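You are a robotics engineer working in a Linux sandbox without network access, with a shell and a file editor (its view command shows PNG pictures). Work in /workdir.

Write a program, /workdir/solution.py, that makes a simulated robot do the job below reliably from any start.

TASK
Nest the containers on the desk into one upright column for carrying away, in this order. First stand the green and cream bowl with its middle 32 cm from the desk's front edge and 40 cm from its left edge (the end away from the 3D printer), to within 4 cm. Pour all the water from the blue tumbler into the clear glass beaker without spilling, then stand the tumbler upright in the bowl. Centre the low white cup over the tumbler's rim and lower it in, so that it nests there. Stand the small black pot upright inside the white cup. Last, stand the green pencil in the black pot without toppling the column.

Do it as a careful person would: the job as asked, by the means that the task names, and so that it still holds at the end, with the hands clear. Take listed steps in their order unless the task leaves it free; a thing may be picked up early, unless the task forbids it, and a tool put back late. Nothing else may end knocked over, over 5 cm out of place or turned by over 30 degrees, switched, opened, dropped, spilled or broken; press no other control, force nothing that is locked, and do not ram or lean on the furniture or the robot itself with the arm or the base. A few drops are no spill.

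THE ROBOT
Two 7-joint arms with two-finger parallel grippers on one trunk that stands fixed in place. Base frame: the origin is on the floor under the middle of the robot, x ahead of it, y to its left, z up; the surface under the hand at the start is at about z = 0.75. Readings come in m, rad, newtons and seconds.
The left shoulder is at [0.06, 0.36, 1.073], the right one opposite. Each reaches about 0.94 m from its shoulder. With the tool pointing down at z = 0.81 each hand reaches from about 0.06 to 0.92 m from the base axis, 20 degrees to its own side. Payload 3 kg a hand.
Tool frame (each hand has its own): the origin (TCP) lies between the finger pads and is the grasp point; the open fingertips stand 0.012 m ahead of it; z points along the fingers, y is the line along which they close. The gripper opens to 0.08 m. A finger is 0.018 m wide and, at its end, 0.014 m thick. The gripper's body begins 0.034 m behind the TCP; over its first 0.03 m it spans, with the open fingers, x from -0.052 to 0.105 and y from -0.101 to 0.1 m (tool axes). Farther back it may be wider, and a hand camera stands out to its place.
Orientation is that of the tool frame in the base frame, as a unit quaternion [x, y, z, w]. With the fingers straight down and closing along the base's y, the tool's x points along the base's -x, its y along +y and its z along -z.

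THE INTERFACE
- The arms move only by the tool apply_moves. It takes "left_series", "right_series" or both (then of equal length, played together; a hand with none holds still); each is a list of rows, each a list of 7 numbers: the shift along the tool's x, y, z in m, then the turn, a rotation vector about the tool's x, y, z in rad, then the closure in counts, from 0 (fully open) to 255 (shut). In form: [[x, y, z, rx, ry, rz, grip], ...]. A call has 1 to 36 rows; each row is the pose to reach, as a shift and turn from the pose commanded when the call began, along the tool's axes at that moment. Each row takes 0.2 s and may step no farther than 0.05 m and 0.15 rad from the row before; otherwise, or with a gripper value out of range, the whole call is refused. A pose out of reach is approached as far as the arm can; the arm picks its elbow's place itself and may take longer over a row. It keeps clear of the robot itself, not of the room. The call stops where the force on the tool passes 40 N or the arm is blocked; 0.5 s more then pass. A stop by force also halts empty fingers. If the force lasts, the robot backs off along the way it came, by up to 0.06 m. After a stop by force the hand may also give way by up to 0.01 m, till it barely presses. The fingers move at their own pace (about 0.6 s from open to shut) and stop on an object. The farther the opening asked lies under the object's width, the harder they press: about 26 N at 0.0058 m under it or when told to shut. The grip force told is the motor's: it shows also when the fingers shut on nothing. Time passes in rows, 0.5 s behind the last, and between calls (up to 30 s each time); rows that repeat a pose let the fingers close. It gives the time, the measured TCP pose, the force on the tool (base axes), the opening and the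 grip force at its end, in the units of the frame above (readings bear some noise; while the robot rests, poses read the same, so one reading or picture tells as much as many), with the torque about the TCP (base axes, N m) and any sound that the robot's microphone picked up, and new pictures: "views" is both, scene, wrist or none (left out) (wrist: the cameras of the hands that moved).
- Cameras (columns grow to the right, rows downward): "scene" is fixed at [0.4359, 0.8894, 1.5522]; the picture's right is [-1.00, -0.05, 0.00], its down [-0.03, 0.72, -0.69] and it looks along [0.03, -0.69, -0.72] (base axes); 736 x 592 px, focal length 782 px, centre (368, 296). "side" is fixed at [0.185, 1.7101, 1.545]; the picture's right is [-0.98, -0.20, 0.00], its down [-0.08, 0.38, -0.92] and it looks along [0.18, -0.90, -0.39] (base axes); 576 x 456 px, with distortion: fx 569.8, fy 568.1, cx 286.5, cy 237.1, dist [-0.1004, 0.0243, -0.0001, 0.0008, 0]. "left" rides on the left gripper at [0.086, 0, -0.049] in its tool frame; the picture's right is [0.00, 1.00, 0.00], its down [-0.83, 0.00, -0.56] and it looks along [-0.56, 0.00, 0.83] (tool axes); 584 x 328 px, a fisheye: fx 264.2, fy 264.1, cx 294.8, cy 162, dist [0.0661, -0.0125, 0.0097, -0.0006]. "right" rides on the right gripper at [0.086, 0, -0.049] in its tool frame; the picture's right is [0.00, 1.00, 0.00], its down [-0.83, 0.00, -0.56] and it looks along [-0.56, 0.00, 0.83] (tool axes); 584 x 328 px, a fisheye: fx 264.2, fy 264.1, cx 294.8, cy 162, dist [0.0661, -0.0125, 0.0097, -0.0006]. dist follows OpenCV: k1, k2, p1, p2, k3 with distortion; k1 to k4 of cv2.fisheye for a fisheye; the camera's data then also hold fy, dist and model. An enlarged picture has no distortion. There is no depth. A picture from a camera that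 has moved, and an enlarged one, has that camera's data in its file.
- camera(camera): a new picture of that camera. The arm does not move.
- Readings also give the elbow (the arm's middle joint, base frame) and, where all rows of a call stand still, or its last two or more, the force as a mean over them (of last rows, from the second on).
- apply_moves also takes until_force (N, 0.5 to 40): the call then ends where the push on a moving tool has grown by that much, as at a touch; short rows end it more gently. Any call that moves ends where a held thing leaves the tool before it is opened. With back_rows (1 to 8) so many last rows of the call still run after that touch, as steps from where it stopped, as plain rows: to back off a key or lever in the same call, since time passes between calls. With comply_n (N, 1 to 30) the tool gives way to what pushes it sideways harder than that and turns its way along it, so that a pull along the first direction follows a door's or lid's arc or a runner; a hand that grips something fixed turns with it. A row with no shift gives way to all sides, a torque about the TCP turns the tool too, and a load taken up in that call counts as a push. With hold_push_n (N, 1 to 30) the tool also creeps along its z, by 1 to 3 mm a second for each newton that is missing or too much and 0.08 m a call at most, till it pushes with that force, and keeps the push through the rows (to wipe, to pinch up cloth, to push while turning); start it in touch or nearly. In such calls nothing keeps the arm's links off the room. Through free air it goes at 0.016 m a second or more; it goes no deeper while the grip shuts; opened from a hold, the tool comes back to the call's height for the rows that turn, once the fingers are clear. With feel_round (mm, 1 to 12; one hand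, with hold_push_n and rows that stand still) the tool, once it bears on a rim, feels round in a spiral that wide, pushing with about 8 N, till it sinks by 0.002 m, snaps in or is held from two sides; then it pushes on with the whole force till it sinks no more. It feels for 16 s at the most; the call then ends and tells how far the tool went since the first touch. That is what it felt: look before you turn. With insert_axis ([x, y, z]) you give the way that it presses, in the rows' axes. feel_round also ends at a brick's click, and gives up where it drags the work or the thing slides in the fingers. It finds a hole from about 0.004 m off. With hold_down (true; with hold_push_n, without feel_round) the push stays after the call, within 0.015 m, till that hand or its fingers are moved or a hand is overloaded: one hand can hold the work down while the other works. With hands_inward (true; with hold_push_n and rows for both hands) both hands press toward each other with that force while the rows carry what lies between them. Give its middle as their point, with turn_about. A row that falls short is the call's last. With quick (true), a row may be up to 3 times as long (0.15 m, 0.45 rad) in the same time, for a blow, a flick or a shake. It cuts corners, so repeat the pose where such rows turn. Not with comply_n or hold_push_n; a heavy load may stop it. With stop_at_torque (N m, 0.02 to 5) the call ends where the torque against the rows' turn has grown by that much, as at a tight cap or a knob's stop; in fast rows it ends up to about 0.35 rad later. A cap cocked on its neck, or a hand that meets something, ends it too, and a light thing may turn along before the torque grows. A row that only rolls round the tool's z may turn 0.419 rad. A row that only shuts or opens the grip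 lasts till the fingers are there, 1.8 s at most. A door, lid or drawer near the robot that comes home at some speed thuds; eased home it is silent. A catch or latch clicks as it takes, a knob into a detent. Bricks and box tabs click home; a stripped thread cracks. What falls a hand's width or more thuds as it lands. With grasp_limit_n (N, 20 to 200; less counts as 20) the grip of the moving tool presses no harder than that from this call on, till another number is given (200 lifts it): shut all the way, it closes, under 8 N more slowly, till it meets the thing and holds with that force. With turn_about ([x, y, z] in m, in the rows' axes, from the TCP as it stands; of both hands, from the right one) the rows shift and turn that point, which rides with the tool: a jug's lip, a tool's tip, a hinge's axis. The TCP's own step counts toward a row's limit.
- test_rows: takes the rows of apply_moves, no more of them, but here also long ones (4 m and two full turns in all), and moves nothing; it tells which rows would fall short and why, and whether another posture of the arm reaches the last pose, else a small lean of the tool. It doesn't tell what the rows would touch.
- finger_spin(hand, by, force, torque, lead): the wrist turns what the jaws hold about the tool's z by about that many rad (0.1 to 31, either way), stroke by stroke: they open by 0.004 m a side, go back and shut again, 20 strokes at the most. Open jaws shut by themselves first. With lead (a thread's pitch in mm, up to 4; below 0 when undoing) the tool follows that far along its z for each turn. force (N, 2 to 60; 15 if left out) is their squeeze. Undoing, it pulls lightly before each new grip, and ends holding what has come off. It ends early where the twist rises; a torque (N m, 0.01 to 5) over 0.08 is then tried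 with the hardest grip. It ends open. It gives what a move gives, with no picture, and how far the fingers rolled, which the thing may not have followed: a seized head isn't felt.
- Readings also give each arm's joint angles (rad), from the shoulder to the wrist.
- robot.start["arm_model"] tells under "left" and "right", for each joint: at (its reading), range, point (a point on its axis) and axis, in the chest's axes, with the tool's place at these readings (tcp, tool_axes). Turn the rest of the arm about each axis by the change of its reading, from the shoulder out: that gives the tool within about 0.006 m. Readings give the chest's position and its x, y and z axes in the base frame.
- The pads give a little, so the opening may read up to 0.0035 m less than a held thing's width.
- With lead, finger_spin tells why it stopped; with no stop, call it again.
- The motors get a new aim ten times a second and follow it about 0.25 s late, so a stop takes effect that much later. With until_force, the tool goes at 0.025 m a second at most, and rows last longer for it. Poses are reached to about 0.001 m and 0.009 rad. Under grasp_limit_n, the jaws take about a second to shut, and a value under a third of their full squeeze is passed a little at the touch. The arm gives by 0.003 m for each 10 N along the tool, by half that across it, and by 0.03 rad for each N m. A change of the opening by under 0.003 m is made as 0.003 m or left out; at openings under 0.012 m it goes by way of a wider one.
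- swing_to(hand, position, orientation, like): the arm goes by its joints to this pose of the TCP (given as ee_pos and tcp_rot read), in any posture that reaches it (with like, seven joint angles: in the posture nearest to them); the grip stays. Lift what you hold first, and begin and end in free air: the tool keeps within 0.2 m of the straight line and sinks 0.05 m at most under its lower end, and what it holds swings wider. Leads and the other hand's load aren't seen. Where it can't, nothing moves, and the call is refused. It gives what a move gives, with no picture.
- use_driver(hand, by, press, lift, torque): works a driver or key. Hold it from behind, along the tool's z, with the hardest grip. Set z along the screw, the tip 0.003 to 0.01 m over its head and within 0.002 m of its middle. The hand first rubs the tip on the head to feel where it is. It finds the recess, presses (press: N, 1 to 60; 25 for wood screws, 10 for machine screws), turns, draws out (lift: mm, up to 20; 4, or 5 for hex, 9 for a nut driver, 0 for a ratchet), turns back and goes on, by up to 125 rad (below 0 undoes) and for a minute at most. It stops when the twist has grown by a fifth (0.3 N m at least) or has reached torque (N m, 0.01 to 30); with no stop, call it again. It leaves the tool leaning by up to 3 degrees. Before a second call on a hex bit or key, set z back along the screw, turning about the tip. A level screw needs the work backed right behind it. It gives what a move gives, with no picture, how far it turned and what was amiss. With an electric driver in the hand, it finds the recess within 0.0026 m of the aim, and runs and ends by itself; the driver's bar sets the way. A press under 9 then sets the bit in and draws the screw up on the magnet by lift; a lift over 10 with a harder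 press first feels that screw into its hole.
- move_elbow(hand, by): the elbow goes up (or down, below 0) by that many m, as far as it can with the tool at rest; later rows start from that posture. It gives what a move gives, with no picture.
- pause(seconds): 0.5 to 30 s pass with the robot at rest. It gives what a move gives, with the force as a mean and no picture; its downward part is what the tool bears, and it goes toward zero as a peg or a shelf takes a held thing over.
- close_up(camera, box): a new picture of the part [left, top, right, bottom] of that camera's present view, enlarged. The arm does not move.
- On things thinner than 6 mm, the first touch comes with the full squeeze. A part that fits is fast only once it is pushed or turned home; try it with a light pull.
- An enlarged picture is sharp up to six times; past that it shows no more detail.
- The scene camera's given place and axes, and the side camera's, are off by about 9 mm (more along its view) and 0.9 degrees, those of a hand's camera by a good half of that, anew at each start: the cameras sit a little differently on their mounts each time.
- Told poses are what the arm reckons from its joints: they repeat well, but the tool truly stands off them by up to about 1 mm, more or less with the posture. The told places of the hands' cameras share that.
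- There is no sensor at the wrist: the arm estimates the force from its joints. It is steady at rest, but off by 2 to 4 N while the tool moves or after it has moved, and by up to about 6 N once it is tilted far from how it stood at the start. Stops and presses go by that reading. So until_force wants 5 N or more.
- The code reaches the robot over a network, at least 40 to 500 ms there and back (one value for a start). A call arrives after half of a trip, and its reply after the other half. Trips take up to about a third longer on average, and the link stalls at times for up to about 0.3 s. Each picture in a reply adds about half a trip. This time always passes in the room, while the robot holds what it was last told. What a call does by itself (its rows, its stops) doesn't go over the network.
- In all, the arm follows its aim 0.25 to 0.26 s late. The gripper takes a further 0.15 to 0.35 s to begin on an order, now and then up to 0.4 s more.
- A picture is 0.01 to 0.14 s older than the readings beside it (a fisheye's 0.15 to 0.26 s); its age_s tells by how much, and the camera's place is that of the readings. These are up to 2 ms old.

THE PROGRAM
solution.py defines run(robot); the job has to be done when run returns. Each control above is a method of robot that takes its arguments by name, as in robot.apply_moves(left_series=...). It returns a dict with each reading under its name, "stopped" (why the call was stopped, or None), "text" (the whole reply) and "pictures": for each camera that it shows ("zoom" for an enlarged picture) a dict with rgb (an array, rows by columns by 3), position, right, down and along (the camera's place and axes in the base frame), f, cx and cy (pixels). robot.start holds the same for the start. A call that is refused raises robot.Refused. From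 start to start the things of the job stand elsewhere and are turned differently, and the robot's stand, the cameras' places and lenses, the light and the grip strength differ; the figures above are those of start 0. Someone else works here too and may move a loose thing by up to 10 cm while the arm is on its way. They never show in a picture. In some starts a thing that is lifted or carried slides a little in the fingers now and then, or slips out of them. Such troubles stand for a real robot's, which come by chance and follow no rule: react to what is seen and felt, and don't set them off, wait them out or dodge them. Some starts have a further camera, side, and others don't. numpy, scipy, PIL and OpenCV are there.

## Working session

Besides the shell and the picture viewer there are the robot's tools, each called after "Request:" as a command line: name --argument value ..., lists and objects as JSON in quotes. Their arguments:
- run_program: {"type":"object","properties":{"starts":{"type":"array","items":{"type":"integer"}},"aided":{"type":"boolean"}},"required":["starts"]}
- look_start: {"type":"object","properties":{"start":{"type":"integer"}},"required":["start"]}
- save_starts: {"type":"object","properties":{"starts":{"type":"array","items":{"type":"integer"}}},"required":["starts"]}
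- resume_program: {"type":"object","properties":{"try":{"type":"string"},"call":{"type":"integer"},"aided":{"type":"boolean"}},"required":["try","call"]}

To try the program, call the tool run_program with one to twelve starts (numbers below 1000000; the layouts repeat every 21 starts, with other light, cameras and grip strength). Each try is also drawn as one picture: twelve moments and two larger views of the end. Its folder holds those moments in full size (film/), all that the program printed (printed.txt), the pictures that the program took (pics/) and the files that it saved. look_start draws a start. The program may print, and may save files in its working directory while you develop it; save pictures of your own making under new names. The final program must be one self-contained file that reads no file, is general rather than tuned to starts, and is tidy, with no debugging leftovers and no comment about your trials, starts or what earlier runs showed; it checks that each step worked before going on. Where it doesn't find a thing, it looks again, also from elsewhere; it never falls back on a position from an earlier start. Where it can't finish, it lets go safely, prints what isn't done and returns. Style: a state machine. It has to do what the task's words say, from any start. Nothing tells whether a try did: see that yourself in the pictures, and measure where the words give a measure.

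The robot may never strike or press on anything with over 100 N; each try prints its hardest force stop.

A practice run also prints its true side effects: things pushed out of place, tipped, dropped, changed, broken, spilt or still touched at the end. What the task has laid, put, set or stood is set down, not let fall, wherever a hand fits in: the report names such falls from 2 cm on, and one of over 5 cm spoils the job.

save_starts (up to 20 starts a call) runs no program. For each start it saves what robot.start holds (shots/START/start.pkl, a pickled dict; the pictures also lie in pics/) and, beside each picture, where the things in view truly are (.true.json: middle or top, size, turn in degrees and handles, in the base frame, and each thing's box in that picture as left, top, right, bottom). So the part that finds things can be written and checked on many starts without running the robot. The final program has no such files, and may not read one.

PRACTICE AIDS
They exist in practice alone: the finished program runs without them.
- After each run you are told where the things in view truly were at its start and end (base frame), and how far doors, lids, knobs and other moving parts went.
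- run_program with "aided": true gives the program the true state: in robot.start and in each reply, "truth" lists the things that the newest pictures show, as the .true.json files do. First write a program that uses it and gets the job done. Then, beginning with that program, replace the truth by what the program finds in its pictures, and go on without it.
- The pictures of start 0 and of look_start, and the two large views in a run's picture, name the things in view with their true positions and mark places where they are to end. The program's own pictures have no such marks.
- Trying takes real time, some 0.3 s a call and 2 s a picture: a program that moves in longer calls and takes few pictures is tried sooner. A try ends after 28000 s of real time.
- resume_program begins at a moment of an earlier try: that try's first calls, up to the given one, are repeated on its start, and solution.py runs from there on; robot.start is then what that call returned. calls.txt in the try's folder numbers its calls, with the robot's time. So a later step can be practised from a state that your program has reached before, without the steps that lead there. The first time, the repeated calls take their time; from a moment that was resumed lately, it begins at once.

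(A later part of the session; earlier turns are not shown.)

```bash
        self.low, self.high = np.array(model["range"]).T
        self.points = np.array(model["point"]) + chest
        self.axes = unit(model["axis"])
        self.tcp = np.array(model["tcp"]) + chest
        self.tool_axes = np.array(model["tool_axes"]).T
        self.rest = np.array([0.24, 0.62 * self.outward, 1.17, 0.5 * self.outward, 0, 0])
        self.yaw = 0.0
        self.closure = 0
        self.held = None

    def read(self, name):
        return np.array(self.link.readings[f"{self.side}_{name}"], float)

    @property
    def pose(self):
        return pose_from(self.read("ee_pos"), Rotation.from_quat(self.read("tcp_rot")).as_matrix(), self.yaw)

    @property
    def width(self):
        return float(self.read("width"))

    def forward(self, joints):
        """The tool's place and axes, and every joint's point and axis, for many postures."""
        rotation, offset = np.broadcast_to(np.eye(3), (len(joints), 3, 3)), 0.0
        points, axes = [], []
        for point, axis, angle in zip(self.points, self.axes, (joints - self.zero).T):
            points.append(rotation @ point + offset)
            axes.append(rotation @ axis)
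            rotation = rotation @ turn(axis, angle)
            offset = points[-1] - rotation @ point
        return rotation @ self.tcp + offset, rotation @ self.tool_axes, np.stack(points, 1), np.stack(axes, 1)

    def step_toward(self, joints, position, axes):
        """One damped least-squares step, with the elbow drawn upward and off the joint limits."""
        tcp, tool, points, joint_axes = self.forward(joints)
        twist = np.cross(tool, axes, axis=1).sum(2) / 2
        error = np.concatenate([position - tcp, 0.3 * twist], 1)
        jacobian = np.swapaxes(np.concatenate([np.cross(joint_axes, tcp[:, None] - points), 0.3 * joint_axes], 2), 1, 2)
        wish = 0.5 * (np.clip(self.low + 0.4 - joints, 0, None) - np.clip(joints - self.high + 0.4, 0, None))
        wish[:, 2] -= 0.05 * joints[:, 2]
        rest = error - (jacobian @ wish[..., None])[..., 0]
        square = jacobian @ np.swapaxes(jacobian, 1, 2) + 2e-4 * np.eye(6)
        change = wish + (np.swapaxes(jacobian, 1, 2) @ np.linalg.solve(square, rest[..., None]))[..., 0]
        change /= np.maximum(1, np.abs(change).max(1, keepdims=True) / 0.5)
        return np.clip(joints + change, self.low, self.high), np.linalg.norm(error, axis=1)

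    def trace(self, paths, joints):
        """Follow many paths from the given joints.  Gives the joints and the room that is left
        at each pose: the least angle to a joint limit or a stretched elbow, 0 if out of reach."""
        joints = np.broadcast_to(joints, (len(paths), 7))
        postures, slack = [], []
        for poses, axes in zip(np.swapaxes(paths, 0, 1), np.swapaxes(frame(paths), 0, 1)):
            for _ in range(3):
                joints, miss = self.step_toward(joints, poses[:, :3], axes)
            room = np.minimum(np.minimum(joints - self.low, self.high - joints).min(1), joints[:, 3] - 0.6)
            postures.append(joints)
            slack.append(np.where(miss < 0.006, np.maximum(room, 0), 0))
        return np.stack(postures, 1), np.stack(slack, 1)

    def trace_afresh(self, paths):
        """As `trace`, with each path reached from an easy posture."""
        tcp, tool, _, _ = self.forward(self.EASY_POSTURE[None])
        lead = np.linspace(np.broadcast_to(pose_from(tcp[0], tool[0], 0.0), paths[:, 0].shape), paths[:, 0], 8, axis=1)
        postures, slack = self.trace(np.concatenate([lead[:, 1:], paths], 1), self.EASY_POSTURE)
        return postures[:, 7:], slack[:, 7:]

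    def links(self, joints):
        """Spheres around the wrist joint, the forearm and the elbow."""
        _, _, points, axes = self.forward(joints.reshape(-1, 7))
        wrist, elbow = points[:, 5], points[:, 3]
        centres = [wrist + offset * axes[:, 5] for offset in (-0.055, 0, 0.055)]
        centres += [wrist + part * (elbow - wrist) for part in (0.25, 0.5, 0.75, 1)]
        radii = np.broadcast_to([[0.058], [0.058], [0.058], [0.085], [0.075], [0.075], [0.09]], (len(wrist), 7, 1))
        return np.concatenate([np.stack(centres, 1), radii], 2).reshape(joints.shape[:-1] + (7, 4))

    def rows(self, poses):
        """The poses as rows for the robot: shifts and turns from where the tool is."""
        here = self.pose
        axes = frame(here)
        turns = Rotation.from_matrix(axes.T @ frame(poses)).as_rotvec()
        for before, now in zip(turns, turns[1:]):
            other = now - 2 * np.pi * unit(now)
            if np.linalg.norm(other - before) < np.linalg.norm(now - before):
                now[:] = other
        return [[*shift, *rotation, self.closure]
                for shift, rotation in zip(((poses[:, :3] - here[:3]) @ axes).tolist(), turns.tolist())]

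    def play(self, poses, **options):
        """One call of apply_moves.  Gives the reason why it stopped early, or None."""
        reply = self.link.call("apply_moves", **{f"{self.side}_series": self.rows(poses)}, **options)
        self.yaw = poses[np.argmin(np.linalg.norm(poses[:, :3] - self.read("ee_pos"), axis=1)), 3] \
            if reply["stopped"] else poses[-1, 3]
        return reply["stopped"]

    def glide(self, waypoints, pace, **options):
        """Go smoothly through the waypoints.  Gives the reason for an early stop, or None."""
        path = np.vstack([self.pose, waypoints])
        steps = np.diff(path, axis=0)
        effort = np.maximum(np.linalg.norm(steps[:, :3], axis=1) / pace.step,
                            np.linalg.norm(steps[:, 3:], axis=1) / pace.angle)
        along = np.concatenate([[0], np.cumsum(effort + 1e-9)])
        legs = int(np.ceil(along[-1] / (self.MOST_ROWS - pace.ramp - 2)))
        index = np.arange(int(np.ceil(along[-1] / legs)) + pace.ramp)
        speed = np.minimum(np.minimum(index + 1, index[::-1] + 1) / (pace.ramp + 1), 1)
        progress = np.append(np.cumsum(speed) / speed.sum(), 1)
        for leg in range(legs):
            marks = (leg + progress) * along[-1] / legs
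            stop = self.play(np.stack([np.interp(marks, along, column) for column in path.T], 1), **options)
            if stop:
                return stop
        return None

    def go(self, waypoints, pace, **options):
        """As `glide`, where any stop or shortfall is a setback."""
        stop = self.glide(waypoints, pace, **options)
        if stop:
            raise Setback(f"the {self.side} arm stopped: {stop}")
        miss = self.pose - np.atleast_2d(waypoints)[-1]
        if np.linalg.norm(miss[:3]) > 0.008 or np.linalg.norm(miss[3:]) > 0.06:
            raise Setback(f"the {self.side} arm fell short of its pose")

    def aim_opening(self, opening):
        """Set the opening that the fingers take during the next move."""
        self.closure = int(round(255 * np.clip(1 - opening / FULL_OPENING, 0, 1)))

    def set_opening(self, opening):
        self.aim_opening(opening)
        self.play(np.tile(self.pose, (3, 1)))
E
cat > src/c_plan.py <<'E'


# --------------------------------------------------------------------------------------------
# Planning

YAWS = np.radians(np.arange(-255, 256, 15.0))
CARRY_HEIGHT = 0.02
HOVER = 0.10
POUR_TILT = np.radians(108)
TURN_COST = 0.25


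def pose_grid(*columns):
    """Every combination of the given values, one array for each column."""
    return [grid.ravel() for grid in np.meshgrid(*columns, indexing="ij")]


def poses_at(positions, yaw, pitch, roll=0.0):
    return np.column_stack([positions, *np.broadcast_arrays(yaw, pitch, roll)])


def tip_depth(pitch):
    """How far the lowest corner of the fingers lies under the tool's origin."""
    return FINGER_TIP * np.cos(pitch) + FINGER_HALF_WIDTH * np.abs(np.sin(pitch))


def grips(thing):
    """The tool poses from which a thing can be taken, and the opening to come with."""
    shape = thing.shape
    opening = min(2 * shape.rim_radius + 0.026, FULL_OPENING)
    if not thing.upright:
        return lying_grips(thing), opening
    if shape is BOWL:
        yaw, side = pose_grid(YAWS, [-1, 1])
        wall = thing.top + (shape.rim_radius - 0.004) * heading(yaw + side * np.pi / 2) - 0.015 * UP
        return poses_at(wall, yaw, 0.0, side * np.radians(12)), 0.04
    if shape is TUMBLER:
        yaw, pitch = pose_grid(YAWS, np.radians([30]))
        return poses_at(thing.top - 0.0145 * UP - 0.001 * heading(yaw), yaw, pitch), opening
    yaw, pitch = pose_grid(YAWS, np.radians([-20, -10, 0, 10, 20]))
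    depth = 0.0135 - tip_depth(pitch)
    return poses_at(thing.top - np.outer(depth, UP) - 0.004 * np.sin(pitch)[:, None] * heading(yaw), yaw, pitch), opening


def lying_grips(thing):
    """Grips that lean toward the end that is to be on top, so that the hand can stand it up."""
    poses = []
    for lying in (thing, thing.reversed()) if thing.shape is PENCIL else (thing,):
        from_top = [0.035, 0.05] if thing.shape is PENCIL else [0.3 * thing.shape.height]
        half_turns, lean, back = pose_grid(np.arange(-2, 3), np.radians([15, 25, 35, 45]), from_top)
        toward_foot = np.arctan2(-lying.axis[1], -lying.axis[0])
        pads = lying.top - np.outer(back, lying.axis) - 0.005 * np.outer(np.sin(lean), heading(toward_foot))
        pads[:, 2] = np.maximum(pads[:, 2] + 0.003, DESK_Z + 0.0007 + tip_depth(lean))
        poses.append(poses_at(pads, toward_foot + np.pi * half_turns, np.where(half_turns % 2, -lean, lean)))
    poses = np.concatenate(poses)
    return poses[np.abs(poses[:, 3]) <= YAWS[-1]]


def as_held(thing, pose):
    """The thing in tool axes.  Of a pencil, the end toward the hand counts as the top."""
    held = thing.in_tool(pose)
    return held.reversed() if thing.shape is PENCIL and held.axis[2] > 0 else held


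def standing_poses(held, foot, yaws):
    """The tool poses at which a held thing stands upright with its foot at a point."""
    poses = poses_at(np.zeros((len(yaws), 3)), yaws, *tilt_of(held.axis))
    return shifted(poses, foot - frame(poses) @ held.foot)


def pouring_paths(held, beaker, yaws):
    """For each direction, the poses that tip the held tumbler with its lip over the beaker."""
    tilts = np.linspace(0, POUR_TILT, 19)
    stages = np.radians([0, 30, 45, 60, 90])
    short_of_middle = np.interp(tilts, stages, [0.054, 0.021, 0.014, 0.012, 0.012])
    over_rim = np.interp(tilts, stages, [CARRY_HEIGHT + 0.003, 0.040, 0.034, 0.027, 0.021])
    pitch, roll = tilt_of(held.axis)
    lip = held.top + TUMBLER.rim_radius * frame([0, 0, 0, 0, pitch, roll])[0]
    yaw, tilt = pose_grid(yaws, tilts)
    poses = poses_at(np.zeros((len(yaw), 3)), yaw, pitch - tilt, roll).reshape(len(yaws), -1, 6)
    lips = beaker.top + np.outer(over_rim, UP) - short_of_middle[:, None] * heading(yaws)[:, None]
    return shifted(poses, lips - frame(poses) @ lip)


def strain(gap, slack):
    """The cost of passing obstacles by `gap` metres and joint limits by `slack` radians."""
    cost = 0.02 / np.clip(gap, 1e-3, 0.05) + 0.3 / np.clip(slack, 1e-3, 0.8)
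    return np.where((gap > 0.003) & (slack > 0.06), cost, np.inf)


class Planner:
    """Chooses grips, placings and ways that keep the arm in reach and clear of the room."""

    def __init__(self, room):
        self.room = room

    def path_costs(self, arm, paths, gap):
        """The cost of each path, given the gap that the hand has along it."""
        costs = np.full(len(paths), np.inf)
        clear = gap > 0.003
        if clear.any():
            postures, slack = arm.trace_afresh(paths[clear])
            link_gap = self.room.gap(arm.links(postures)).min(1)
            costs[clear] = strain(np.minimum(gap[clear], link_gap), slack.min(1))
        return costs

    def grip_costs(self, arm, thing):
        poses, opening = grips(thing)
        paths = raised(poses[:, None], np.array([0, 0.03, 0.06, HOVER]))
        around = self.room.stacked if thing.shape in self.room.stacked else [thing.shape]
        hand = carried(paths, HAND)
        gap = np.minimum(self.room.gap(hand, [thing.shape]), self.room.gap(carried(paths, fingers(opening)), around))
        gap = np.minimum(gap, height_over_desk(hand)).min(1)
        return poses, self.path_costs(arm, paths, gap) + (0.5 * np.abs(poses[:, 4]) if thing.upright else 0)

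    def standing_costs(self, arm, held, foot):
        """For each yaw, the cost of lowering the held thing onto `foot` and leaving it."""
        paths = raised(standing_poses(held, foot, YAWS)[:, None], np.array([0, 0.04, 0.085]))
        skip = [held.shape]
        tips = fingers(min(2 * held.shape.rim_radius + 0.02, FULL_OPENING))
        gap = np.minimum(self.room.gap(carried(paths, HAND), skip),
                         self.room.gap(carried(paths, tips), skip + self.room.stacked))
        return self.path_costs(arm, paths, np.minimum(gap, height_over_desk(carried(paths, HAND))).min(1))

    def pouring_costs(self, arm, held):
        """For each yaw, the cost of pouring in that direction."""
        paths = pouring_paths(held, self.room.things[BEAKER], YAWS)[:, ::2]
        hand = carried(paths, np.concatenate([HAND, fingers(2 * TUMBLER.rim_radius)]))
        tumbler = carried(paths, held.spheres())
        gap = np.minimum(self.room.gap(hand, [TUMBLER]), self.room.gap(tumbler, [TUMBLER, BEAKER])).min(1)
        over_desk = self.room.within_desk(tumbler[:, 0, 0, :3], TUMBLER.foot_radius)
        return self.path_costs(arm, paths, gap) + np.where(over_desk, 0, 1.5)

    def best_grip(self, arms, thing, stages):
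        """The arm and pose for taking a thing, such that all later stages can be done too.
        A stage is a function of the arm and the held thing that gives a cost for each yaw."""
        best, choice = np.inf, None
        turning = TURN_COST * np.abs(YAWS[:, None] - YAWS)
        for arm in arms:
            poses, costs = self.grip_costs(arm, thing)
            outlook = {}
            for index in np.argsort(costs):
                pose = poses[index]
                cost = costs[index] + 0.4 * TURN_COST * abs(pose[3] - arm.pose[3])
                if cost + 0.75 * len(stages) >= best:
                    continue
                held = as_held(thing, pose)
                key = (*np.round(held.foot, 2), *np.round(held.axis, 1))
                if key not in outlook:
                    outlook[key] = np.zeros(len(YAWS))
                    for stage in reversed(stages):
                        outlook[key] = stage(arm, held) + (outlook[key] + turning).min(1)
                cost += (outlook[key] + TURN_COST * np.abs(YAWS - pose[3])).min()
                if cost < best:
                    best, choice = cost, (arm, pose)
        if choice is None:
            raise Setback(f"no arm has a clear grip on the {thing.shape.name}")
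        return choice

    @staticmethod
    def best_yaws(arm, costs, purpose):
        """The yaws that can be used, the easiest first."""
        total = costs + TURN_COST * np.abs(YAWS - arm.pose[3])
        order = [index for index in np.argsort(total) if np.isfinite(total[index])]
        if not order:
            raise Setback(f"the {arm.side} arm has no clear way to {purpose}")
        return YAWS[order]

    @staticmethod
    def tracks(start, goal):
        """Level tracks from start to goal: the straight one and others that bow to the side."""
        part = np.linspace(0, 1, 41)
        line = np.linspace(start, goal, len(part))
        along = unit((goal - start) * [1, 1, 0, 0, 0, 0] + [1e-6, 0, 0, 0, 0, 0])[:3]
        bows = [np.zeros_like(part)]
        for peak in (0.15, 0.5, 0.85):
            bump = np.interp(part, [0, max(peak - 0.15, 0.12), min(peak + 0.15, 0.88), 1], [0, 1, 1, 0])
            bows += [width * side * bump for width in (0.03, 0.06, 0.10, 0.16) for side in (-1, 1)]
        return shifted(line, np.multiply.outer(bows, np.cross(UP, along)))

    def way(self, arm, goal):
        """Waypoints to a goal, or None.  A held thing stays low and goes round what it can."""
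        start, held = arm.pose, arm.held
        spheres = np.concatenate([HAND, fingers(max(arm.width, FULL_OPENING * (1 - arm.closure / 255)))]
                                 + ([held.spheres()] if held else []))
        skip = [held.shape] if held else []
        paths = self.tracks(start, goal)
        steps = np.diff(paths, axis=1)
        strides = np.linalg.norm(steps[..., :2], axis=2) + 0.08 * np.linalg.norm(steps[..., 3:], axis=2)
        gone = np.pad(np.cumsum(strides, 1), ((0, 0), (1, 0)))
        left = gone[:, -1:] - gone
        widest = 0.02 if held else 0.04
        first, last = np.clip(self.room.gap(carried(np.array([start, goal]), spheres), skip) - 0.001, 0.002, widest)
        margin = np.minimum(np.minimum(first + 0.2 * gone, last + 0.2 * left), widest)

        body = carried(paths, spheres)
        lowest = paths[..., 2] - height_over_desk(body) + CARRY_HEIGHT if held else paths[..., 2]
        need = np.maximum(lowest, paths[..., 2] + self.room.lift_needed(body, margin, skip))
        need[:, 0], need[:, -1] = np.maximum(need[:, 0], start[2]), np.maximum(need[:, -1], goal[2])
        need = ndimage.maximum_filter1d(need, 3, axis=1)
        paths[..., 2] = (need[:, None, :] - 1.5 * np.abs(gone[:, :, None] - gone[:, None, :])).max(2)

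        climb = paths[..., 2] - lowest
        costs = gone[:, -1] + np.abs(np.diff(paths[..., 2])).sum(1)
        if held:
            off_desk = ~self.room.within_desk(paths[..., :3] + frame(paths) @ held.middle, 0.02)
            costs += ((20 * climb + 10 * off_desk)[:, 1:] * strides).sum(1)
        paths = np.concatenate([np.linspace(np.broadcast_to(start, paths[:, 0].shape), paths[:, 0], 3, axis=1)[:, 1:],
                                paths[:, 1:], np.broadcast_to(goal, paths[:, :1].shape)], 1)
        postures, slack = arm.trace(paths, arm.read("joint angles"))
        gap = np.minimum(self.room.gap(carried(paths, spheres), skip), self.room.gap(arm.links(postures)))
        usable = (gap[:, 2:-1] > 0.001).all(1) & (slack[:, 2:] > 0.02).all(1)
        return paths[np.argmin(np.where(usable, costs, np.inf))] if usable.any() else None
E
cat > src/d_job.py <<'E'


# --------------------------------------------------------------------------------------------
# The job

class State(Enum):
    SURVEY = auto()
    MAKE_ROOM = auto()
    PLACE_BOWL = auto()
    POUR = auto()
    STAND_TUMBLER = auto()
    NEST_CUP = auto()
    STAND_POT = auto()
    STAND_PENCIL = auto()
    INSPECT = auto()
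    RECOVER = auto()
    DONE = auto()
    GIVE_UP = auto()


STACKING = {TUMBLER: State.STAND_TUMBLER, CUP: State.NEST_CUP, POT: State.STAND_POT, PENCIL: State.STAND_PENCIL}
MOST_SETBACKS = 14
TOUCH = 7.0

# Views of the desk for the left hand; the right hand takes their mirror images.
SURVEY_POSES = np.array([(0.50, 0.22, 1.10, 0, -15), (0.56, 0.22, 1.07, -90, -10), (0.62, 0.16, 1.08, -175, -15)], float)


class Job:
    def __init__(self, robot):
        self.link = Link(robot)
        self.arms = [Arm(self.link, "left"), Arm(self.link, "right")]
        self.room = Room()
        self.eyes = Eyes(self.link, self.room)
        self.planner = Planner(self.room)
        self.poured = False
        self.setbacks = 0

    def run(self):
        steps = {
            State.SURVEY: self.survey,
            State.MAKE_ROOM: self.make_room,
            State.PLACE_BOWL: self.place_bowl,
            State.POUR: self.pour,
            State.STAND_TUMBLER: lambda: self.stack(TUMBLER),
            State.NEST_CUP: lambda: self.stack(CUP),
            State.STAND_POT: lambda: self.stack(POT),
            State.STAND_PENCIL: lambda: self.stack(PENCIL),
            State.INSPECT: self.inspect,
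            State.RECOVER: self.recover,
        }
        state = State.SURVEY
        while state in steps:
            print(f"{self.link.readings['clock']:6.1f} s  {state.name}")
            try:
                state = steps[state]()
            except Setback as setback:
                print(f"          setback: {setback}")
                self.setbacks += 1
                state = State.RECOVER if self.setbacks <= MOST_SETBACKS else State.GIVE_UP
        if state is State.GIVE_UP:
            self.give_up()

    def next_state(self):
        """The first step of the job that is not done yet."""
        if BOWL not in self.room.stacked:
            return State.PLACE_BOWL
        if not self.poured:
            return State.POUR
        return next((state for shape, state in STACKING.items() if shape not in self.room.stacked), State.INSPECT)

    # ---- states

    def survey(self):
        views = []
        for arm in self.arms:
            for x, y, z, yaw, pitch in SURVEY_POSES:
                arm.aim_opening(FULL_OPENING)
                self.clear_for(arm)
                y = y if arm.side == "left" else 0.17 - y
                arm.go(np.array([x, y, z, np.radians(yaw) * arm.outward, np.radians(pitch), 0]), FREE)
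                views.append(self.eyes.look(arm))
        self.eyes.survey(views)
        return self.next_state()

    def make_room(self):
        """Set aside whatever stands on the bowl's place."""
        for shape in self.in_the_way(self.bowl_place()):
            foot = self.free_place(shape)
            arm = self.take(shape, lambda arm, held: self.planner.standing_costs(arm, held, foot))
            self.put(arm, lambda: foot)
        return State.PLACE_BOWL

    def place_bowl(self):
        foot = self.bowl_place()
        if self.in_the_way(foot):
            return State.MAKE_ROOM
        arm = self.take(BOWL, lambda arm, held: self.planner.standing_costs(arm, held, foot))
        self.put(arm, self.bowl_place)
        if not self.bowl_is_placed():
            raise Setback("the bowl is not at its place")
        self.room.stacked = [BOWL]
        return self.next_state()

    def pour(self):
        arm = self.take(TUMBLER, self.planner.pouring_costs,
                        lambda arm, held: self.planner.standing_costs(arm, held, self.seat(TUMBLER)))
        for _ in range(4):
            beaker, held = self.room.things[BEAKER], arm.held
            yaws = self.planner.best_yaws(arm, self.planner.pouring_costs(arm, held), "pour")
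            yaw = self.travel(arm, pouring_paths(held, beaker, yaws)[:, 0], BRIMFUL)[3]
            self.check_grip(arm)
            self.eyes.look_for_beaker(arm)
            if self.room.things[BEAKER].distance_to(beaker) < 0.006 and arm.held.distance_to(held) < 0.004:
                break
        else:
            raise Setback("the tumbler does not come to rest beside the beaker")
        path = pouring_paths(arm.held, self.room.things[BEAKER], np.array([yaw]))[0]
        arm.go(path, POURING)
        self.link.call("pause", seconds=3.0)
        arm.go(path[::-1], BRIMFUL)
        self.poured = True
        self.check_grip(arm)
        return self.next_state()

    def stack(self, shape):
        """Put the next thing into the column."""
        arm = next((arm for arm in self.arms if arm.held), None)
        if arm is None:
            arm = self.take(shape, lambda arm, held: self.planner.standing_costs(arm, held, self.seat(shape)))
        self.put(arm, lambda: self.seat(shape), into=self.room.stacked[-1])
        return self.next_state()

    def inspect(self):
        for arm in self.arms:
            self.park(arm)
        return State.DONE

    def recover(self):
        for arm in self.arms:
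            self.let_go(arm)
        for arm in self.arms:
            if np.linalg.norm(arm.pose[:3] - arm.rest[:3]) > 0.02:
                self.eyes.refresh(self.eyes.look(arm))
        return self.next_state()

    def give_up(self):
        for arm in self.arms:
            self.let_go(arm)
            self.park(arm)

    # ---- places

    def bowl_place(self):
        """The place asked for, or up to 15 mm beside it where that leaves more room."""
        x, y = pose_grid(*[np.linspace(-0.015, 0.015, 7)] * 2)
        feet = self.room.on_desk(BOWL_SPOT[0] + x, BOWL_SPOT[1] + y)
        probe = np.concatenate([feet, np.zeros((len(feet), 1))], 1)[:, None]
        room = np.minimum(self.room.gap(probe, [BOWL]) - BOWL.rim_radius, 0.025)
        off = np.hypot(x, y)
        if room[off <= 0.015].max() < 0.014:
            return self.room.on_desk(*BOWL_SPOT)
        return feet[np.argmax(np.where(off <= 0.015, room - 0.3 * off, -1))]

    def bowl_is_placed(self):
        return np.linalg.norm(self.room.things[BOWL].foot - self.room.on_desk(*BOWL_SPOT)) < 0.03

    def in_the_way(self, foot):
        """The things of the column that a bowl standing at `foot` would come too near."""
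        probe = np.array([[*foot, BOWL.rim_radius]])
        return [shape for shape in COLUMN[1:]
                if self.room.gap(probe, [other for other in self.room.things if other is not shape]) < 0.013]

    def free_place(self, shape):
        """A bare spot on the desk, near the thing and well clear of all else and of the bowl's place."""
        feet = self.room.on_desk(*pose_grid(np.arange(0.09, 0.40, 0.015), np.arange(-0.62, -0.1, 0.015)))
        probe = np.concatenate([feet, np.zeros((len(feet), 1))], 1)[:, None]
        from_bowl = np.linalg.norm(feet - self.room.on_desk(*BOWL_SPOT), axis=1) - BOWL.rim_radius
        room = np.minimum(self.room.gap(probe, [shape]), from_bowl) - shape.rim_radius
        merit = np.minimum(room, 0.06) - 0.15 * np.linalg.norm(feet - self.room.things[shape].foot, axis=1)
        usable = (room > 0.025) & self.eyes.is_bare(feet, shape.foot_radius)
        if not usable.any():
            raise Setback(f"there is no free place for the {shape.name}")
        return feet[np.argmax(np.where(usable, merit, -1))]

    def seat(self, shape):
        """Where the foot of a thing comes to rest in the column."""
        under = self.room.things[COLUMN[COLUMN.index(shape) - 1]]
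        return under.foot + under.shape.floor * under.axis

    # ---- moves

    def park(self, arm):
        if np.linalg.norm(arm.pose[:3] - arm.rest[:3]) < 0.02:
            return
        if self.room.corner is not None and arm.pose[2] < 1.04:
            self.travel(arm, [[0.42, 0.06 + 0.22 * arm.outward, 1.08, 0, 0, 0]], FREE)
        arm.go(np.array([[0.38, 0.06 + 0.30 * arm.outward, 1.12, 0, 0, 0], arm.rest]), FREE)

    def clear_for(self, arm):
        for other in self.arms:
            if other is not arm:
                self.park(other)

    def travel(self, arm, goals, pace):
        """Go to the first of the goals that has a clear way, and give it."""
        for goal in np.array(goals, float)[:8]:
            way = self.planner.way(arm, goal)
            if way is not None:
                arm.go(way, pace)
                return goal
        raise Setback(f"the {arm.side} arm has no clear way")

    def approach(self, shape, stages):
        """Bring an open hand to just over a thing, looking on the way.  Gives the arm and the grip."""
        for _ in range(5):
            planned = dict(self.room.things)
            arm, pose = self.planner.best_grip(self.arms, planned[shape], stages)
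            self.clear_for(arm)
            arm.aim_opening(grips(planned[shape])[1])
            self.travel(arm, [raised(pose, HOVER)], FREE)
            for height in (0.045, None):
                self.eyes.refresh(self.eyes.look(arm), shape)
                if any(self.room.things[other].distance_to(thing) > 0.012 for other, thing in planned.items()):
                    arm.go(raised(arm.pose, pose[2] + HOVER - arm.pose[2]), CARRY)
                    break
                poses = grips(self.room.things[shape])[0]
                pose = poses[np.argmin(np.linalg.norm(poses - pose, axis=1))]
                if height is None:
                    return arm, pose
                arm.go(raised(pose, height), CARRY)
        raise Setback(f"the {shape.name} does not stay where it was seen")

    def take(self, shape, *stages):
        """Grip a thing and lift it just off the desk.  Gives the arm that holds it."""
        arm, pose = self.approach(shape, stages)
        thing = self.room.things[shape]
        arm.go(raised(pose, 0.035), CREEP)
        if arm.glide(pose, CREEP, until_force=TOUCH + 2) and arm.pose[2] > pose[2] + 0.002:
            raise Setback(f"the fingers met something on the way down to the {shape.name}")
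        arm.set_opening(0)
        arm.held = as_held(thing, arm.pose)
        if shape is not BOWL:
            arm.held = arm.held.moved(-arm.held.middle * [0, 1, 0])
        self.check_width(arm)
        arm.go(raised(arm.pose, CARRY_HEIGHT), CREEP)
        self.check_grip(arm)
        return arm

    @staticmethod
    def check_width(arm):
        shape = arm.held.shape
        least, most = (0.0012, 0.012) if shape is BOWL else (1.6 * shape.rim_radius - 0.002, 2 * shape.rim_radius + 0.005)
        if not least < arm.width < most:
            raise Setback(f"the {shape.name} is not between the fingers")

    def check_grip(self, arm):
        """See how the held thing lies in the fingers now.  Gives the picture."""
        self.check_width(arm)
        view = self.eyes.look(arm)
        before, arm.held = arm.held, self.eyes.held_thing(view, arm)
        if arm.held.distance_to(before) > 0.007:
            raise Setback(f"the {before.shape.name} slid in the fingers")
        return view

    def put(self, arm, foot, into=None):
        """Stand the held thing with its foot at the point that the function `foot` gives."""
        shape = arm.held.shape
        pace = BRIMFUL if shape is TUMBLER and not self.poured else CARRY
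        for _ in range(4):
            planned = foot()
            over = max(self.room.things[other].top[2] for other in self.room.stacked) - planned[2] if into else 0.0
            yaws = self.planner.best_yaws(arm, self.planner.standing_costs(arm, arm.held, planned), f"stand the {shape.name}")
            yaw = self.travel(arm, raised(standing_poses(arm.held, planned, yaws), over + CARRY_HEIGHT), pace)[3]
            self.eyes.refresh(self.check_grip(arm))
            if np.linalg.norm(foot() - planned) < 0.008:
                break
        else:
            raise Setback(f"the place for the {shape.name} does not stay where it was seen")
        seated = standing_poses(arm.held, foot(), np.array([yaw]))[0]
        arm.go(raised(seated, over + 0.008), CREEP)
        lowest = raised(seated, -0.004)
        if into in (TUMBLER, CUP):
            lowest[2] = max(lowest[2], self.room.things[TUMBLER].top[2] + 0.001 + tip_depth(seated[4]))
        arm.glide(lowest, CREEP, until_force=TOUCH)
        if arm.pose[2] > max(lowest[2], seated[2]) + 0.005:
            arm.go(raised(seated, over + CARRY_HEIGHT), CREEP)
            raise Setback(f"the {shape.name} met something on the way down")
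        self.check_width(arm)
        self.release(arm)
        self.room.things[shape] = Thing(shape, foot(), UP)
        if into:
            self.room.stacked.append(shape)
        self.eyes.refresh(self.eyes.look(arm), shape)

    def release(self, arm):
        """Open the fingers and draw the hand back."""
        shape = arm.held.shape
        arm.set_opening(0.04 if shape is BOWL else arm.width + 0.018)
        arm.held = None
        pose = arm.pose
        if shape is PENCIL:
            pose = shifted(pose, -0.05 * frame(pose)[:, 2])
            arm.go(np.array([pose, raised(pose, 0.03)]), CREEP)
        else:
            arm.go(np.array([raised(pose, 0.03)]), CREEP)
            arm.go(raised(pose, 0.085), CARRY)

    def let_go(self, arm):
        """Set down whatever the hand still holds, open it and lift it clear."""
        if arm.held is not None:
            try:
                self.check_width(arm)
            except Setback:
                arm.held = None
        if arm.held is not None:
            thing = arm.held.in_base(arm.pose)
            drop = height_over_desk(thing.spheres())
            arm.glide(raised(arm.pose, -drop - 0.004), CREEP, until_force=TOUCH)
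            self.room.things[thing.shape] = arm.held.in_base(arm.pose)
            self.release(arm)
        elif arm.pose[2] < 0.92:
            arm.go(raised(arm.pose, 0.08), CARRY)


def run(robot):
    Job(robot).run()
E
cat > src/b_eyes.py <<'E'


class Eyes:
    pass
E
cat > build.sh <<'E'
cd /workdir; cat src/a_base.py src/b_eyes.py src/c_plan.py src/d_job.py > main.py; python3 -m py_compile main.py
E
cat > shim.py <<'E'
"""dev shim: records calls, logs truth, optionally replaces Eyes by the truth"""
import sys,pickle,time,shutil,numpy as np
from scipy.spatial.transform import Rotation as Rot
np.set_printoptions(precision=4,suppress=True,linewidth=200)
NAMES={'bowl':'BOWL','water tumbler':'TUMBLER','lab beaker':'BEAKER','desiccant cup':'CUP','printed pot':'POT','pencil':'PENCIL','spray bottle':'BOTTLE'}
class Rec:
    def __init__(s,robot):
        s.r=robot; s.start=robot.start; s.Refused=robot.Refused; s.truth={}; s.rec=[]; s.L=dict(robot.start); s.n=0; s.job=None; s.note(robot.start); s.seen=dict(s.truth); s.tag=''
    def note(s,r):
        for t in r.get('truth') or []:
            s.truth[t['name']+('_top' if 'top' in t else '')]=t
    def __getattr__(s,name):
        f=getattr(s.r,name)
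        def g(**k):
            r=f(**k); s.n+=1; s.note(r); s.L.update({a:b for a,b in r.items() if a not in('pictures','truth')})
            fr=sys._getframe(1); st=[]
            while fr and len(st)<12:
                if 'main' in fr.f_code.co_filename: st.append(fr.f_code.co_name)
                fr=fr.f_back
            st=[x for x in st if x not in('call','play','glide','go','run','<lambda>')]
            J=s.job
            for c,p in (r.get('pictures') or {}).items():
                s.rec.append(dict(n=s.n,cam=k.get('camera'),kind=c,pic=p,L={a:b for a,b in s.L.items() if a not in('arm_model','text','pictures','truth')},truth={a:b for a,b in s.truth.items() if a in NAMES or a=='black desk top_top'},stack=st,
                    held={a.side:(a.held.shape.name,a.held.foot,a.held.axis) for a in J.arms if a.held} if J else {},stacked=[x.name for x in J.room.stacked] if J else []))
            if name in('apply_moves','pause'):
                h='left' if 'left_series' in k else 'right'
                if name=='pause' and J: h=next((a.side for a in J.arms if a.held),'left')
                msg=f"    #{s.n} t={s.L['clock']} {'<'.join(st[:3])} {h[0]} n={len(k.get(h+'_series',[]))} p={np.round(s.L[h+'_ee_pos'],3).tolist()} w={s.L[h+'_width']}"
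                if J:
                    a=J.arms[h=='right']; msg+=f" ypr={np.degrees(a.pose[3:]).round().tolist()} q={np.round(s.L[h+'_joint angles'],1).tolist()}"
                    if a.held:
                        nm=[n for n,v in NAMES.items() if v.lower()==a.held.shape.name][0]
                        if nm in s.truth:
                            t=s.truth[nm]; R=Rot.from_quat(s.L[h+'_tcp_rot']).as_matrix()
                            msg+=f" heldErr={((R.T@(np.array(t['centre'])-s.L[h+'_ee_pos'])-a.held.middle)*1000).round().tolist()} tilt={t['tilt']}"
                print(msg)
                for l in r['text'].split('\n'):
                    if any(w in l for w in('stopped','reach','sound','heard','short','thud','clear of')): print('      !!',l[:170])
                for n in NAMES:
                    if n in s.truth:
                        c=np.array(s.truth[n]['centre']); held=J and any(a.held and a.held.shape.name==NAMES[n].lower() for a in J.arms)
                        if n in s.seen and not held and np.linalg.norm(c-s.seen[n]['centre'])>0.0025: print('      ** MOVED',n,s.seen[n]['centre'],'->',c.tolist(),'tilt',s.truth[n].get('tilt'))
                        s.seen[n]=s.truth[n]
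            return r
        return g
def true_thing(M,name,t):
    sh=getattr(M,NAMES[name]); c=np.array(t['centre'])
    if name=='pencil' and c[2]<0.76: ax=-M.heading(np.radians(t['yaw']))
    elif name=='spray bottle': return M.Thing(sh,np.array([c[0],c[1],0.75]),M.UP)
    else: ax=M.UP
    return M.Thing(sh,c-ax*sh.height/2,ax)
def truth_eyes(M,rec):
    class TE:
        def __init__(s,link,room): s.link,s.room=link,room
        def look(s,arm): s.link.call('camera',camera=arm.side); return arm
        def survey(s,views):
            s.room.corner=np.array(rec.truth['black desk top_top']['top'])+[-.3,.38,0]; s.refresh(None)
            s.room.things.setdefault(M.BOTTLE,M.Thing(M.BOTTLE,s.room.on_desk(.228,-.69),M.UP))
        def refresh(s,view,focus=None):
            for n in NAMES:
                if n in rec.truth and not any(a.held and a.held.shape is getattr(M,NAMES[n]) for a in rec.job.arms): s.room.things[getattr(M,NAMES[n])]=true_thing(M,n,rec.truth[n])
        def look_for_beaker(s,arm):
            o=[a for a in rec.job.arms if a is not arm][0]; s.link.call('camera',camera='scene'); s.refresh(None)
        def is_bare(s,feet,r): return np.ones(len(feet),bool)
        def held_thing(s,view,arm):
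            n=[n for n,v in NAMES.items() if getattr(M,v) is arm.held.shape][0]
            c=M.frame(arm.pose).T@(np.array(rec.truth[n]['centre'])-arm.pose[:3])
            if n=='bowl': return M.Thing(M.BOWL,arm.held.foot+(c-arm.held.middle),arm.held.axis)
            return arm.held.moved(c-arm.held.middle)
    return TE
def run(robot,truth=False,hook=None):
    out=sys.stdout; sys.stdout=open('log.txt','w',buffering=1)
    shutil.copy('/workdir/main.py','main_used.py'); sys.path.insert(0,'/workdir'); import main as M
    rec=Rec(robot)
    if truth: M.Eyes=truth_eyes(M,rec)
    t=time.time(); c=time.process_time()
    try:
        job=M.Job(rec); rec.job=job
        if hook: hook(M,job,rec)
        job.run()
        print('setbacks',job.setbacks,file=out)
    except Exception:
        import traceback; traceback.print_exc(file=sys.stdout); print('EXC',file=out)
    finally:
        print('real',round(time.time()-t),'cpu',round(time.process_time()-c))
        pickle.dump(rec.rec,open('rec.pkl','wb'))
E
cat > solution.py <<'E'
import sys; sys.path.insert(0,'/workdir')
import shim
def run(robot): shim.run(robot,truth=True)
E
sh build.sh; cat > sim.py <<'E'
"""offline kinematic mock to test planner"""
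import sys,pickle,json,time,numpy as np, main as M, shim
from scipy.spatial.transform import Rotation as Rot
def load(s):
    d=pickle.load(open(f'shots/{s}/start.pkl','rb')); T={}
    for c in ['scene','left','right','side']:
        for t in json.load(open(f'shots/{s}/pics/000_{c}.true.json'))['things']: T.setdefault(t['name']+('_top' if 'top' in t else ''),t)
    d['truth']=list(T.values()); return d,T
class Mock:
    class Refused(Exception): pass
    def __init__(s,k,jit=None):
        s.start,s.T=load(k); s.L=dict(s.start); s.job=None; s.minslack=9; s.rows=0
        if jit: jit(s.T)
    def reply(s): return {**s.L,'truth':[dict(t) for t in s.T.values()],'pictures':{},'stopped':None,'text':''}
    def camera(s,camera): return s.reply()
    def pause(s,seconds): return s.reply()
    def apply_moves(s,left_series=None,right_series=None,until_force=None,**k):
        h='left' if left_series else 'right'; rows=np.array(left_series or right_series); a=s.job.arms[h=='right']
        assert len(rows)<=36; st=np.diff(np.vstack([np.zeros(7),rows]),axis=0); assert np.linalg.norm(st[:,:3],axis=1).max()<0.05
        Rs=Rot.from_rotvec(np.vstack([np.zeros(3),rows[:,3:6]])); assert (Rs[:-1].inv()*Rs[1:]).magnitude().max()<0.15
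        p=np.array(s.L[h+'_ee_pos']); R=Rot.from_quat(s.L[h+'_tcp_rot']).as_matrix(); q=np.array(s.L[h+'_joint angles'])[None]
        for r in rows:
            P=p+R@r[:3]; Q=R@Rot.from_rotvec(r[3:6]).as_matrix()
            for _ in range(2): q,e=a.step_toward(q,P[None],Q[None])
            s.minslack=min(s.minslack,(q-a.low).min(),(a.high-q).min(),q[0,3]-0.47)
        s.L[h+'_ee_pos']=P.tolist(); s.L[h+'_tcp_rot']=Rot.from_matrix(Q).as_quat().tolist(); s.L[h+'_joint angles']=q[0].tolist(); s.L['clock']=round(s.L['clock']+0.2*len(rows)+0.8,1)
        g=rows[-1,6]
        if g<255: s.L[h+'_width']=round(0.08*(1-g/255),4)
        else:
            n=min(shim.NAMES,key=lambda n: np.linalg.norm(np.array(s.T[n]['centre'])-P)-(0.06 if n=='bowl' else 0) if n in s.T else 9) if not a.held else [n for n,v in shim.NAMES.items() if getattr(M,v) is a.held.shape][0]
            s.L[h+'_width']=0.0035 if n=='bowl' else round(2*getattr(M,shim.NAMES[n]).rim_radius-0.001,4)
            if a.held:
                c=P+Q@a.held.middle
                s.T[n]={**s.T[n],'centre':c.round(4).tolist()}
        return s.reply()
def go(k,verbose=False,jit=None):
    import io,contextlib
    m=Mock(k,jit); rec=shim.Rec(m); M.Eyes=shim.truth_eyes(M,rec); job=M.Job(rec); rec.job=m.job=job
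    t=time.time(); f=io.StringIO()
    with contextlib.redirect_stdout(sys.stdout if verbose else f): job.run()
    o=f.getvalue()
    gr=[l.split()[3][0]+l.split('ypr=')[1].split(']')[0].replace('.0','').replace(' ','')+']' for l in o.split('\n') if 'set_opening' in l or 'pour' in l and 'n=0' in l]
    print(k,'t',m.L['clock'],'cpu',round(time.time()-t),'slack',round(m.minslack,2),' '.join(gr),set(l.strip() for l in o.split('\n') if 'setback' in l))
    return job
if __name__=='__main__':
    a=sys.argv[1:]
    for k in (range(21) if not a else map(int,a)): go(k,len(a)==1)
E
export OMP_NUM_THREADS=1; python3 sim.py 2>&1 | tail -30
```

```text
0 t 82.0 cpu 5 slack 0.36 l[15,0,12] l[15,0,12] {'setback: no arm has a clear grip on the tumbler'}
1 t 274.2 cpu 9 slack 0.08 r[150,0,0] r[150,0,-0] l[30,0,12] l[0,0,12] r[150,30,0] r[150,-78,-0] r[135,30,0] l[30,0,0] l[30,0,0] r[-30,0,-0] r[-30,0,-0] r[72,-35,0] r[75,55,-0] set()
2 t 104.4 cpu 6 slack 0.36 r[135,0,-0] r[135,0,-0] l[30,0,12] l[-15,0,12] {'setback: no arm has a clear grip on the tumbler'}
3 t 271.4 cpu 6 slack 0.05 l[-45,0,-0] l[-45,0,-0] l[15,0,12] l[-15,0,12] r[105,30,-0] r[120,-78,0] r[120,30,0] l[-45,0,-0] l[-45,0,-0] r[-15,0,0] r[-15,0,-0] r[72,-35,-0] r[90,55,-0] set()
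4 t 74.4 cpu 4 slack 0.36 r[195,0,-12] r[210,0,-12] {'setback: no arm has a clear grip on the tumbler'}
5 t 82.4 cpu 4 slack 0.29 l[-60,0,-12] l[-30,0,-12] {'setback: no arm has a clear grip on the tumbler'}
6 t 230.8 cpu 4 slack 0.11 r[75,0,12] r[60,0,12] l[-150,30,-0] l[-135,-78,-0] l[-120,30,0] l[-45,10,0] l[-45,10,0] l[0,10,-0] l[0,10,-0] r[72,-35,-0] r[75,55,-0] set()
7 t 81.6 cpu 3 slack 0.36 l[30,0,12] l[30,0,12] {'setback: no arm has a clear grip on the tumbler'}
8 t 73.4 cpu 3 slack 0.36 r[60,0,12] r[90,0,12] {'setback: no arm has a clear grip on the tumbler'}
9 t 81.8 cpu 4 slack 0.36 l[30,0,12] l[30,0,12] {'setback: no arm has a clear grip on the tumbler'}
10 t 82.2 cpu 3 slack 0.36 l[30,0,12] l[30,0,12] {'setback: no arm has a clear grip on the tumbler'}
11 t 253.2 cpu 6 slack 0.1 l[15,0,12] l[-30,0,12] l[-120,30,-0] l[-120,-78,0] l[-120,30,-0] r[0,10,-0] r[0,10,-0] l[0,10,-0] l[0,10,-0] r[72,-35,-0] r[75,55,-0] set()
12 t 258.2 cpu 7 slack 0.31 r[105,0,0] r[120,0,-0] l[45,0,12] l[60,0,12] l[-135,30,-0] l[-135,-78,0] l[-135,30,-0] l[-120,-10,0] l[-120,-10,0] l[-120,-0,-0] l[-120,-0,-0] r[72,-35,-0] r[75,55,-0] set()
13 t 238.2 cpu 4 slack 0.26 l[30,0,12] l[30,0,12] l[-135,30,-0] l[-90,-78,-0] l[-90,30,-0] l[-90,10,-0] l[-90,10,-0] l[-90,20,-0] l[-90,20,0] r[72,-35,0] r[90,55,-0] set()
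14 t 71.4 cpu 3 slack 0.35 r[105,-0,12] r[105,-0,12] {'setback: no arm has a clear grip on the tumbler'}
15 t 247.0 cpu 5 slack 0.17 l[15,0,12] l[15,0,12] l[-150,30,-0] l[-60,-78,-0] l[-75,30,0] r[-15,10,-0] r[-15,10,-0] l[0,0,-0] l[0,0,-0] l[-108,15,-0] l[-105,-75,-0] set()
16 t 221.2 cpu 5 slack 0.25 r[165,0,12] r[165,0,12] r[150,30,0] r[150,-78,-0] r[120,30,0] l[30,0,-0] l[30,0,0] l[30,0,0] l[30,0,0] r[72,-35,0] r[75,55,-0] set()
17 t 83.0 cpu 4 slack 0.36 l[45,0,12] l[45,-0,12] {'setback: no arm has a clear grip on the tumbler'}
18 t 269.0 cpu 6 slack 0.24 l[30,-10,-0] l[30,-10,-0] r[30,0,12] r[60,0,12] l[-90,30,-0] l[-90,-78,-0] l[-75,30,-0] l[-45,0,-0] l[-45,0,-0] l[-30,0,0] l[-30,0,-0] r[72,-35,-0] r[75,55,-0] set()
19 t 71.2 cpu 3 slack 0.36 r[120,0,12] r[120,-0,12] {'setback: no arm has a clear grip on the tumbler'}
20 t 82.8 cpu 4 slack 0.36 l[30,0,12] l[30,0,12] {'setback: no arm has a clear grip on the tumbler'}
```

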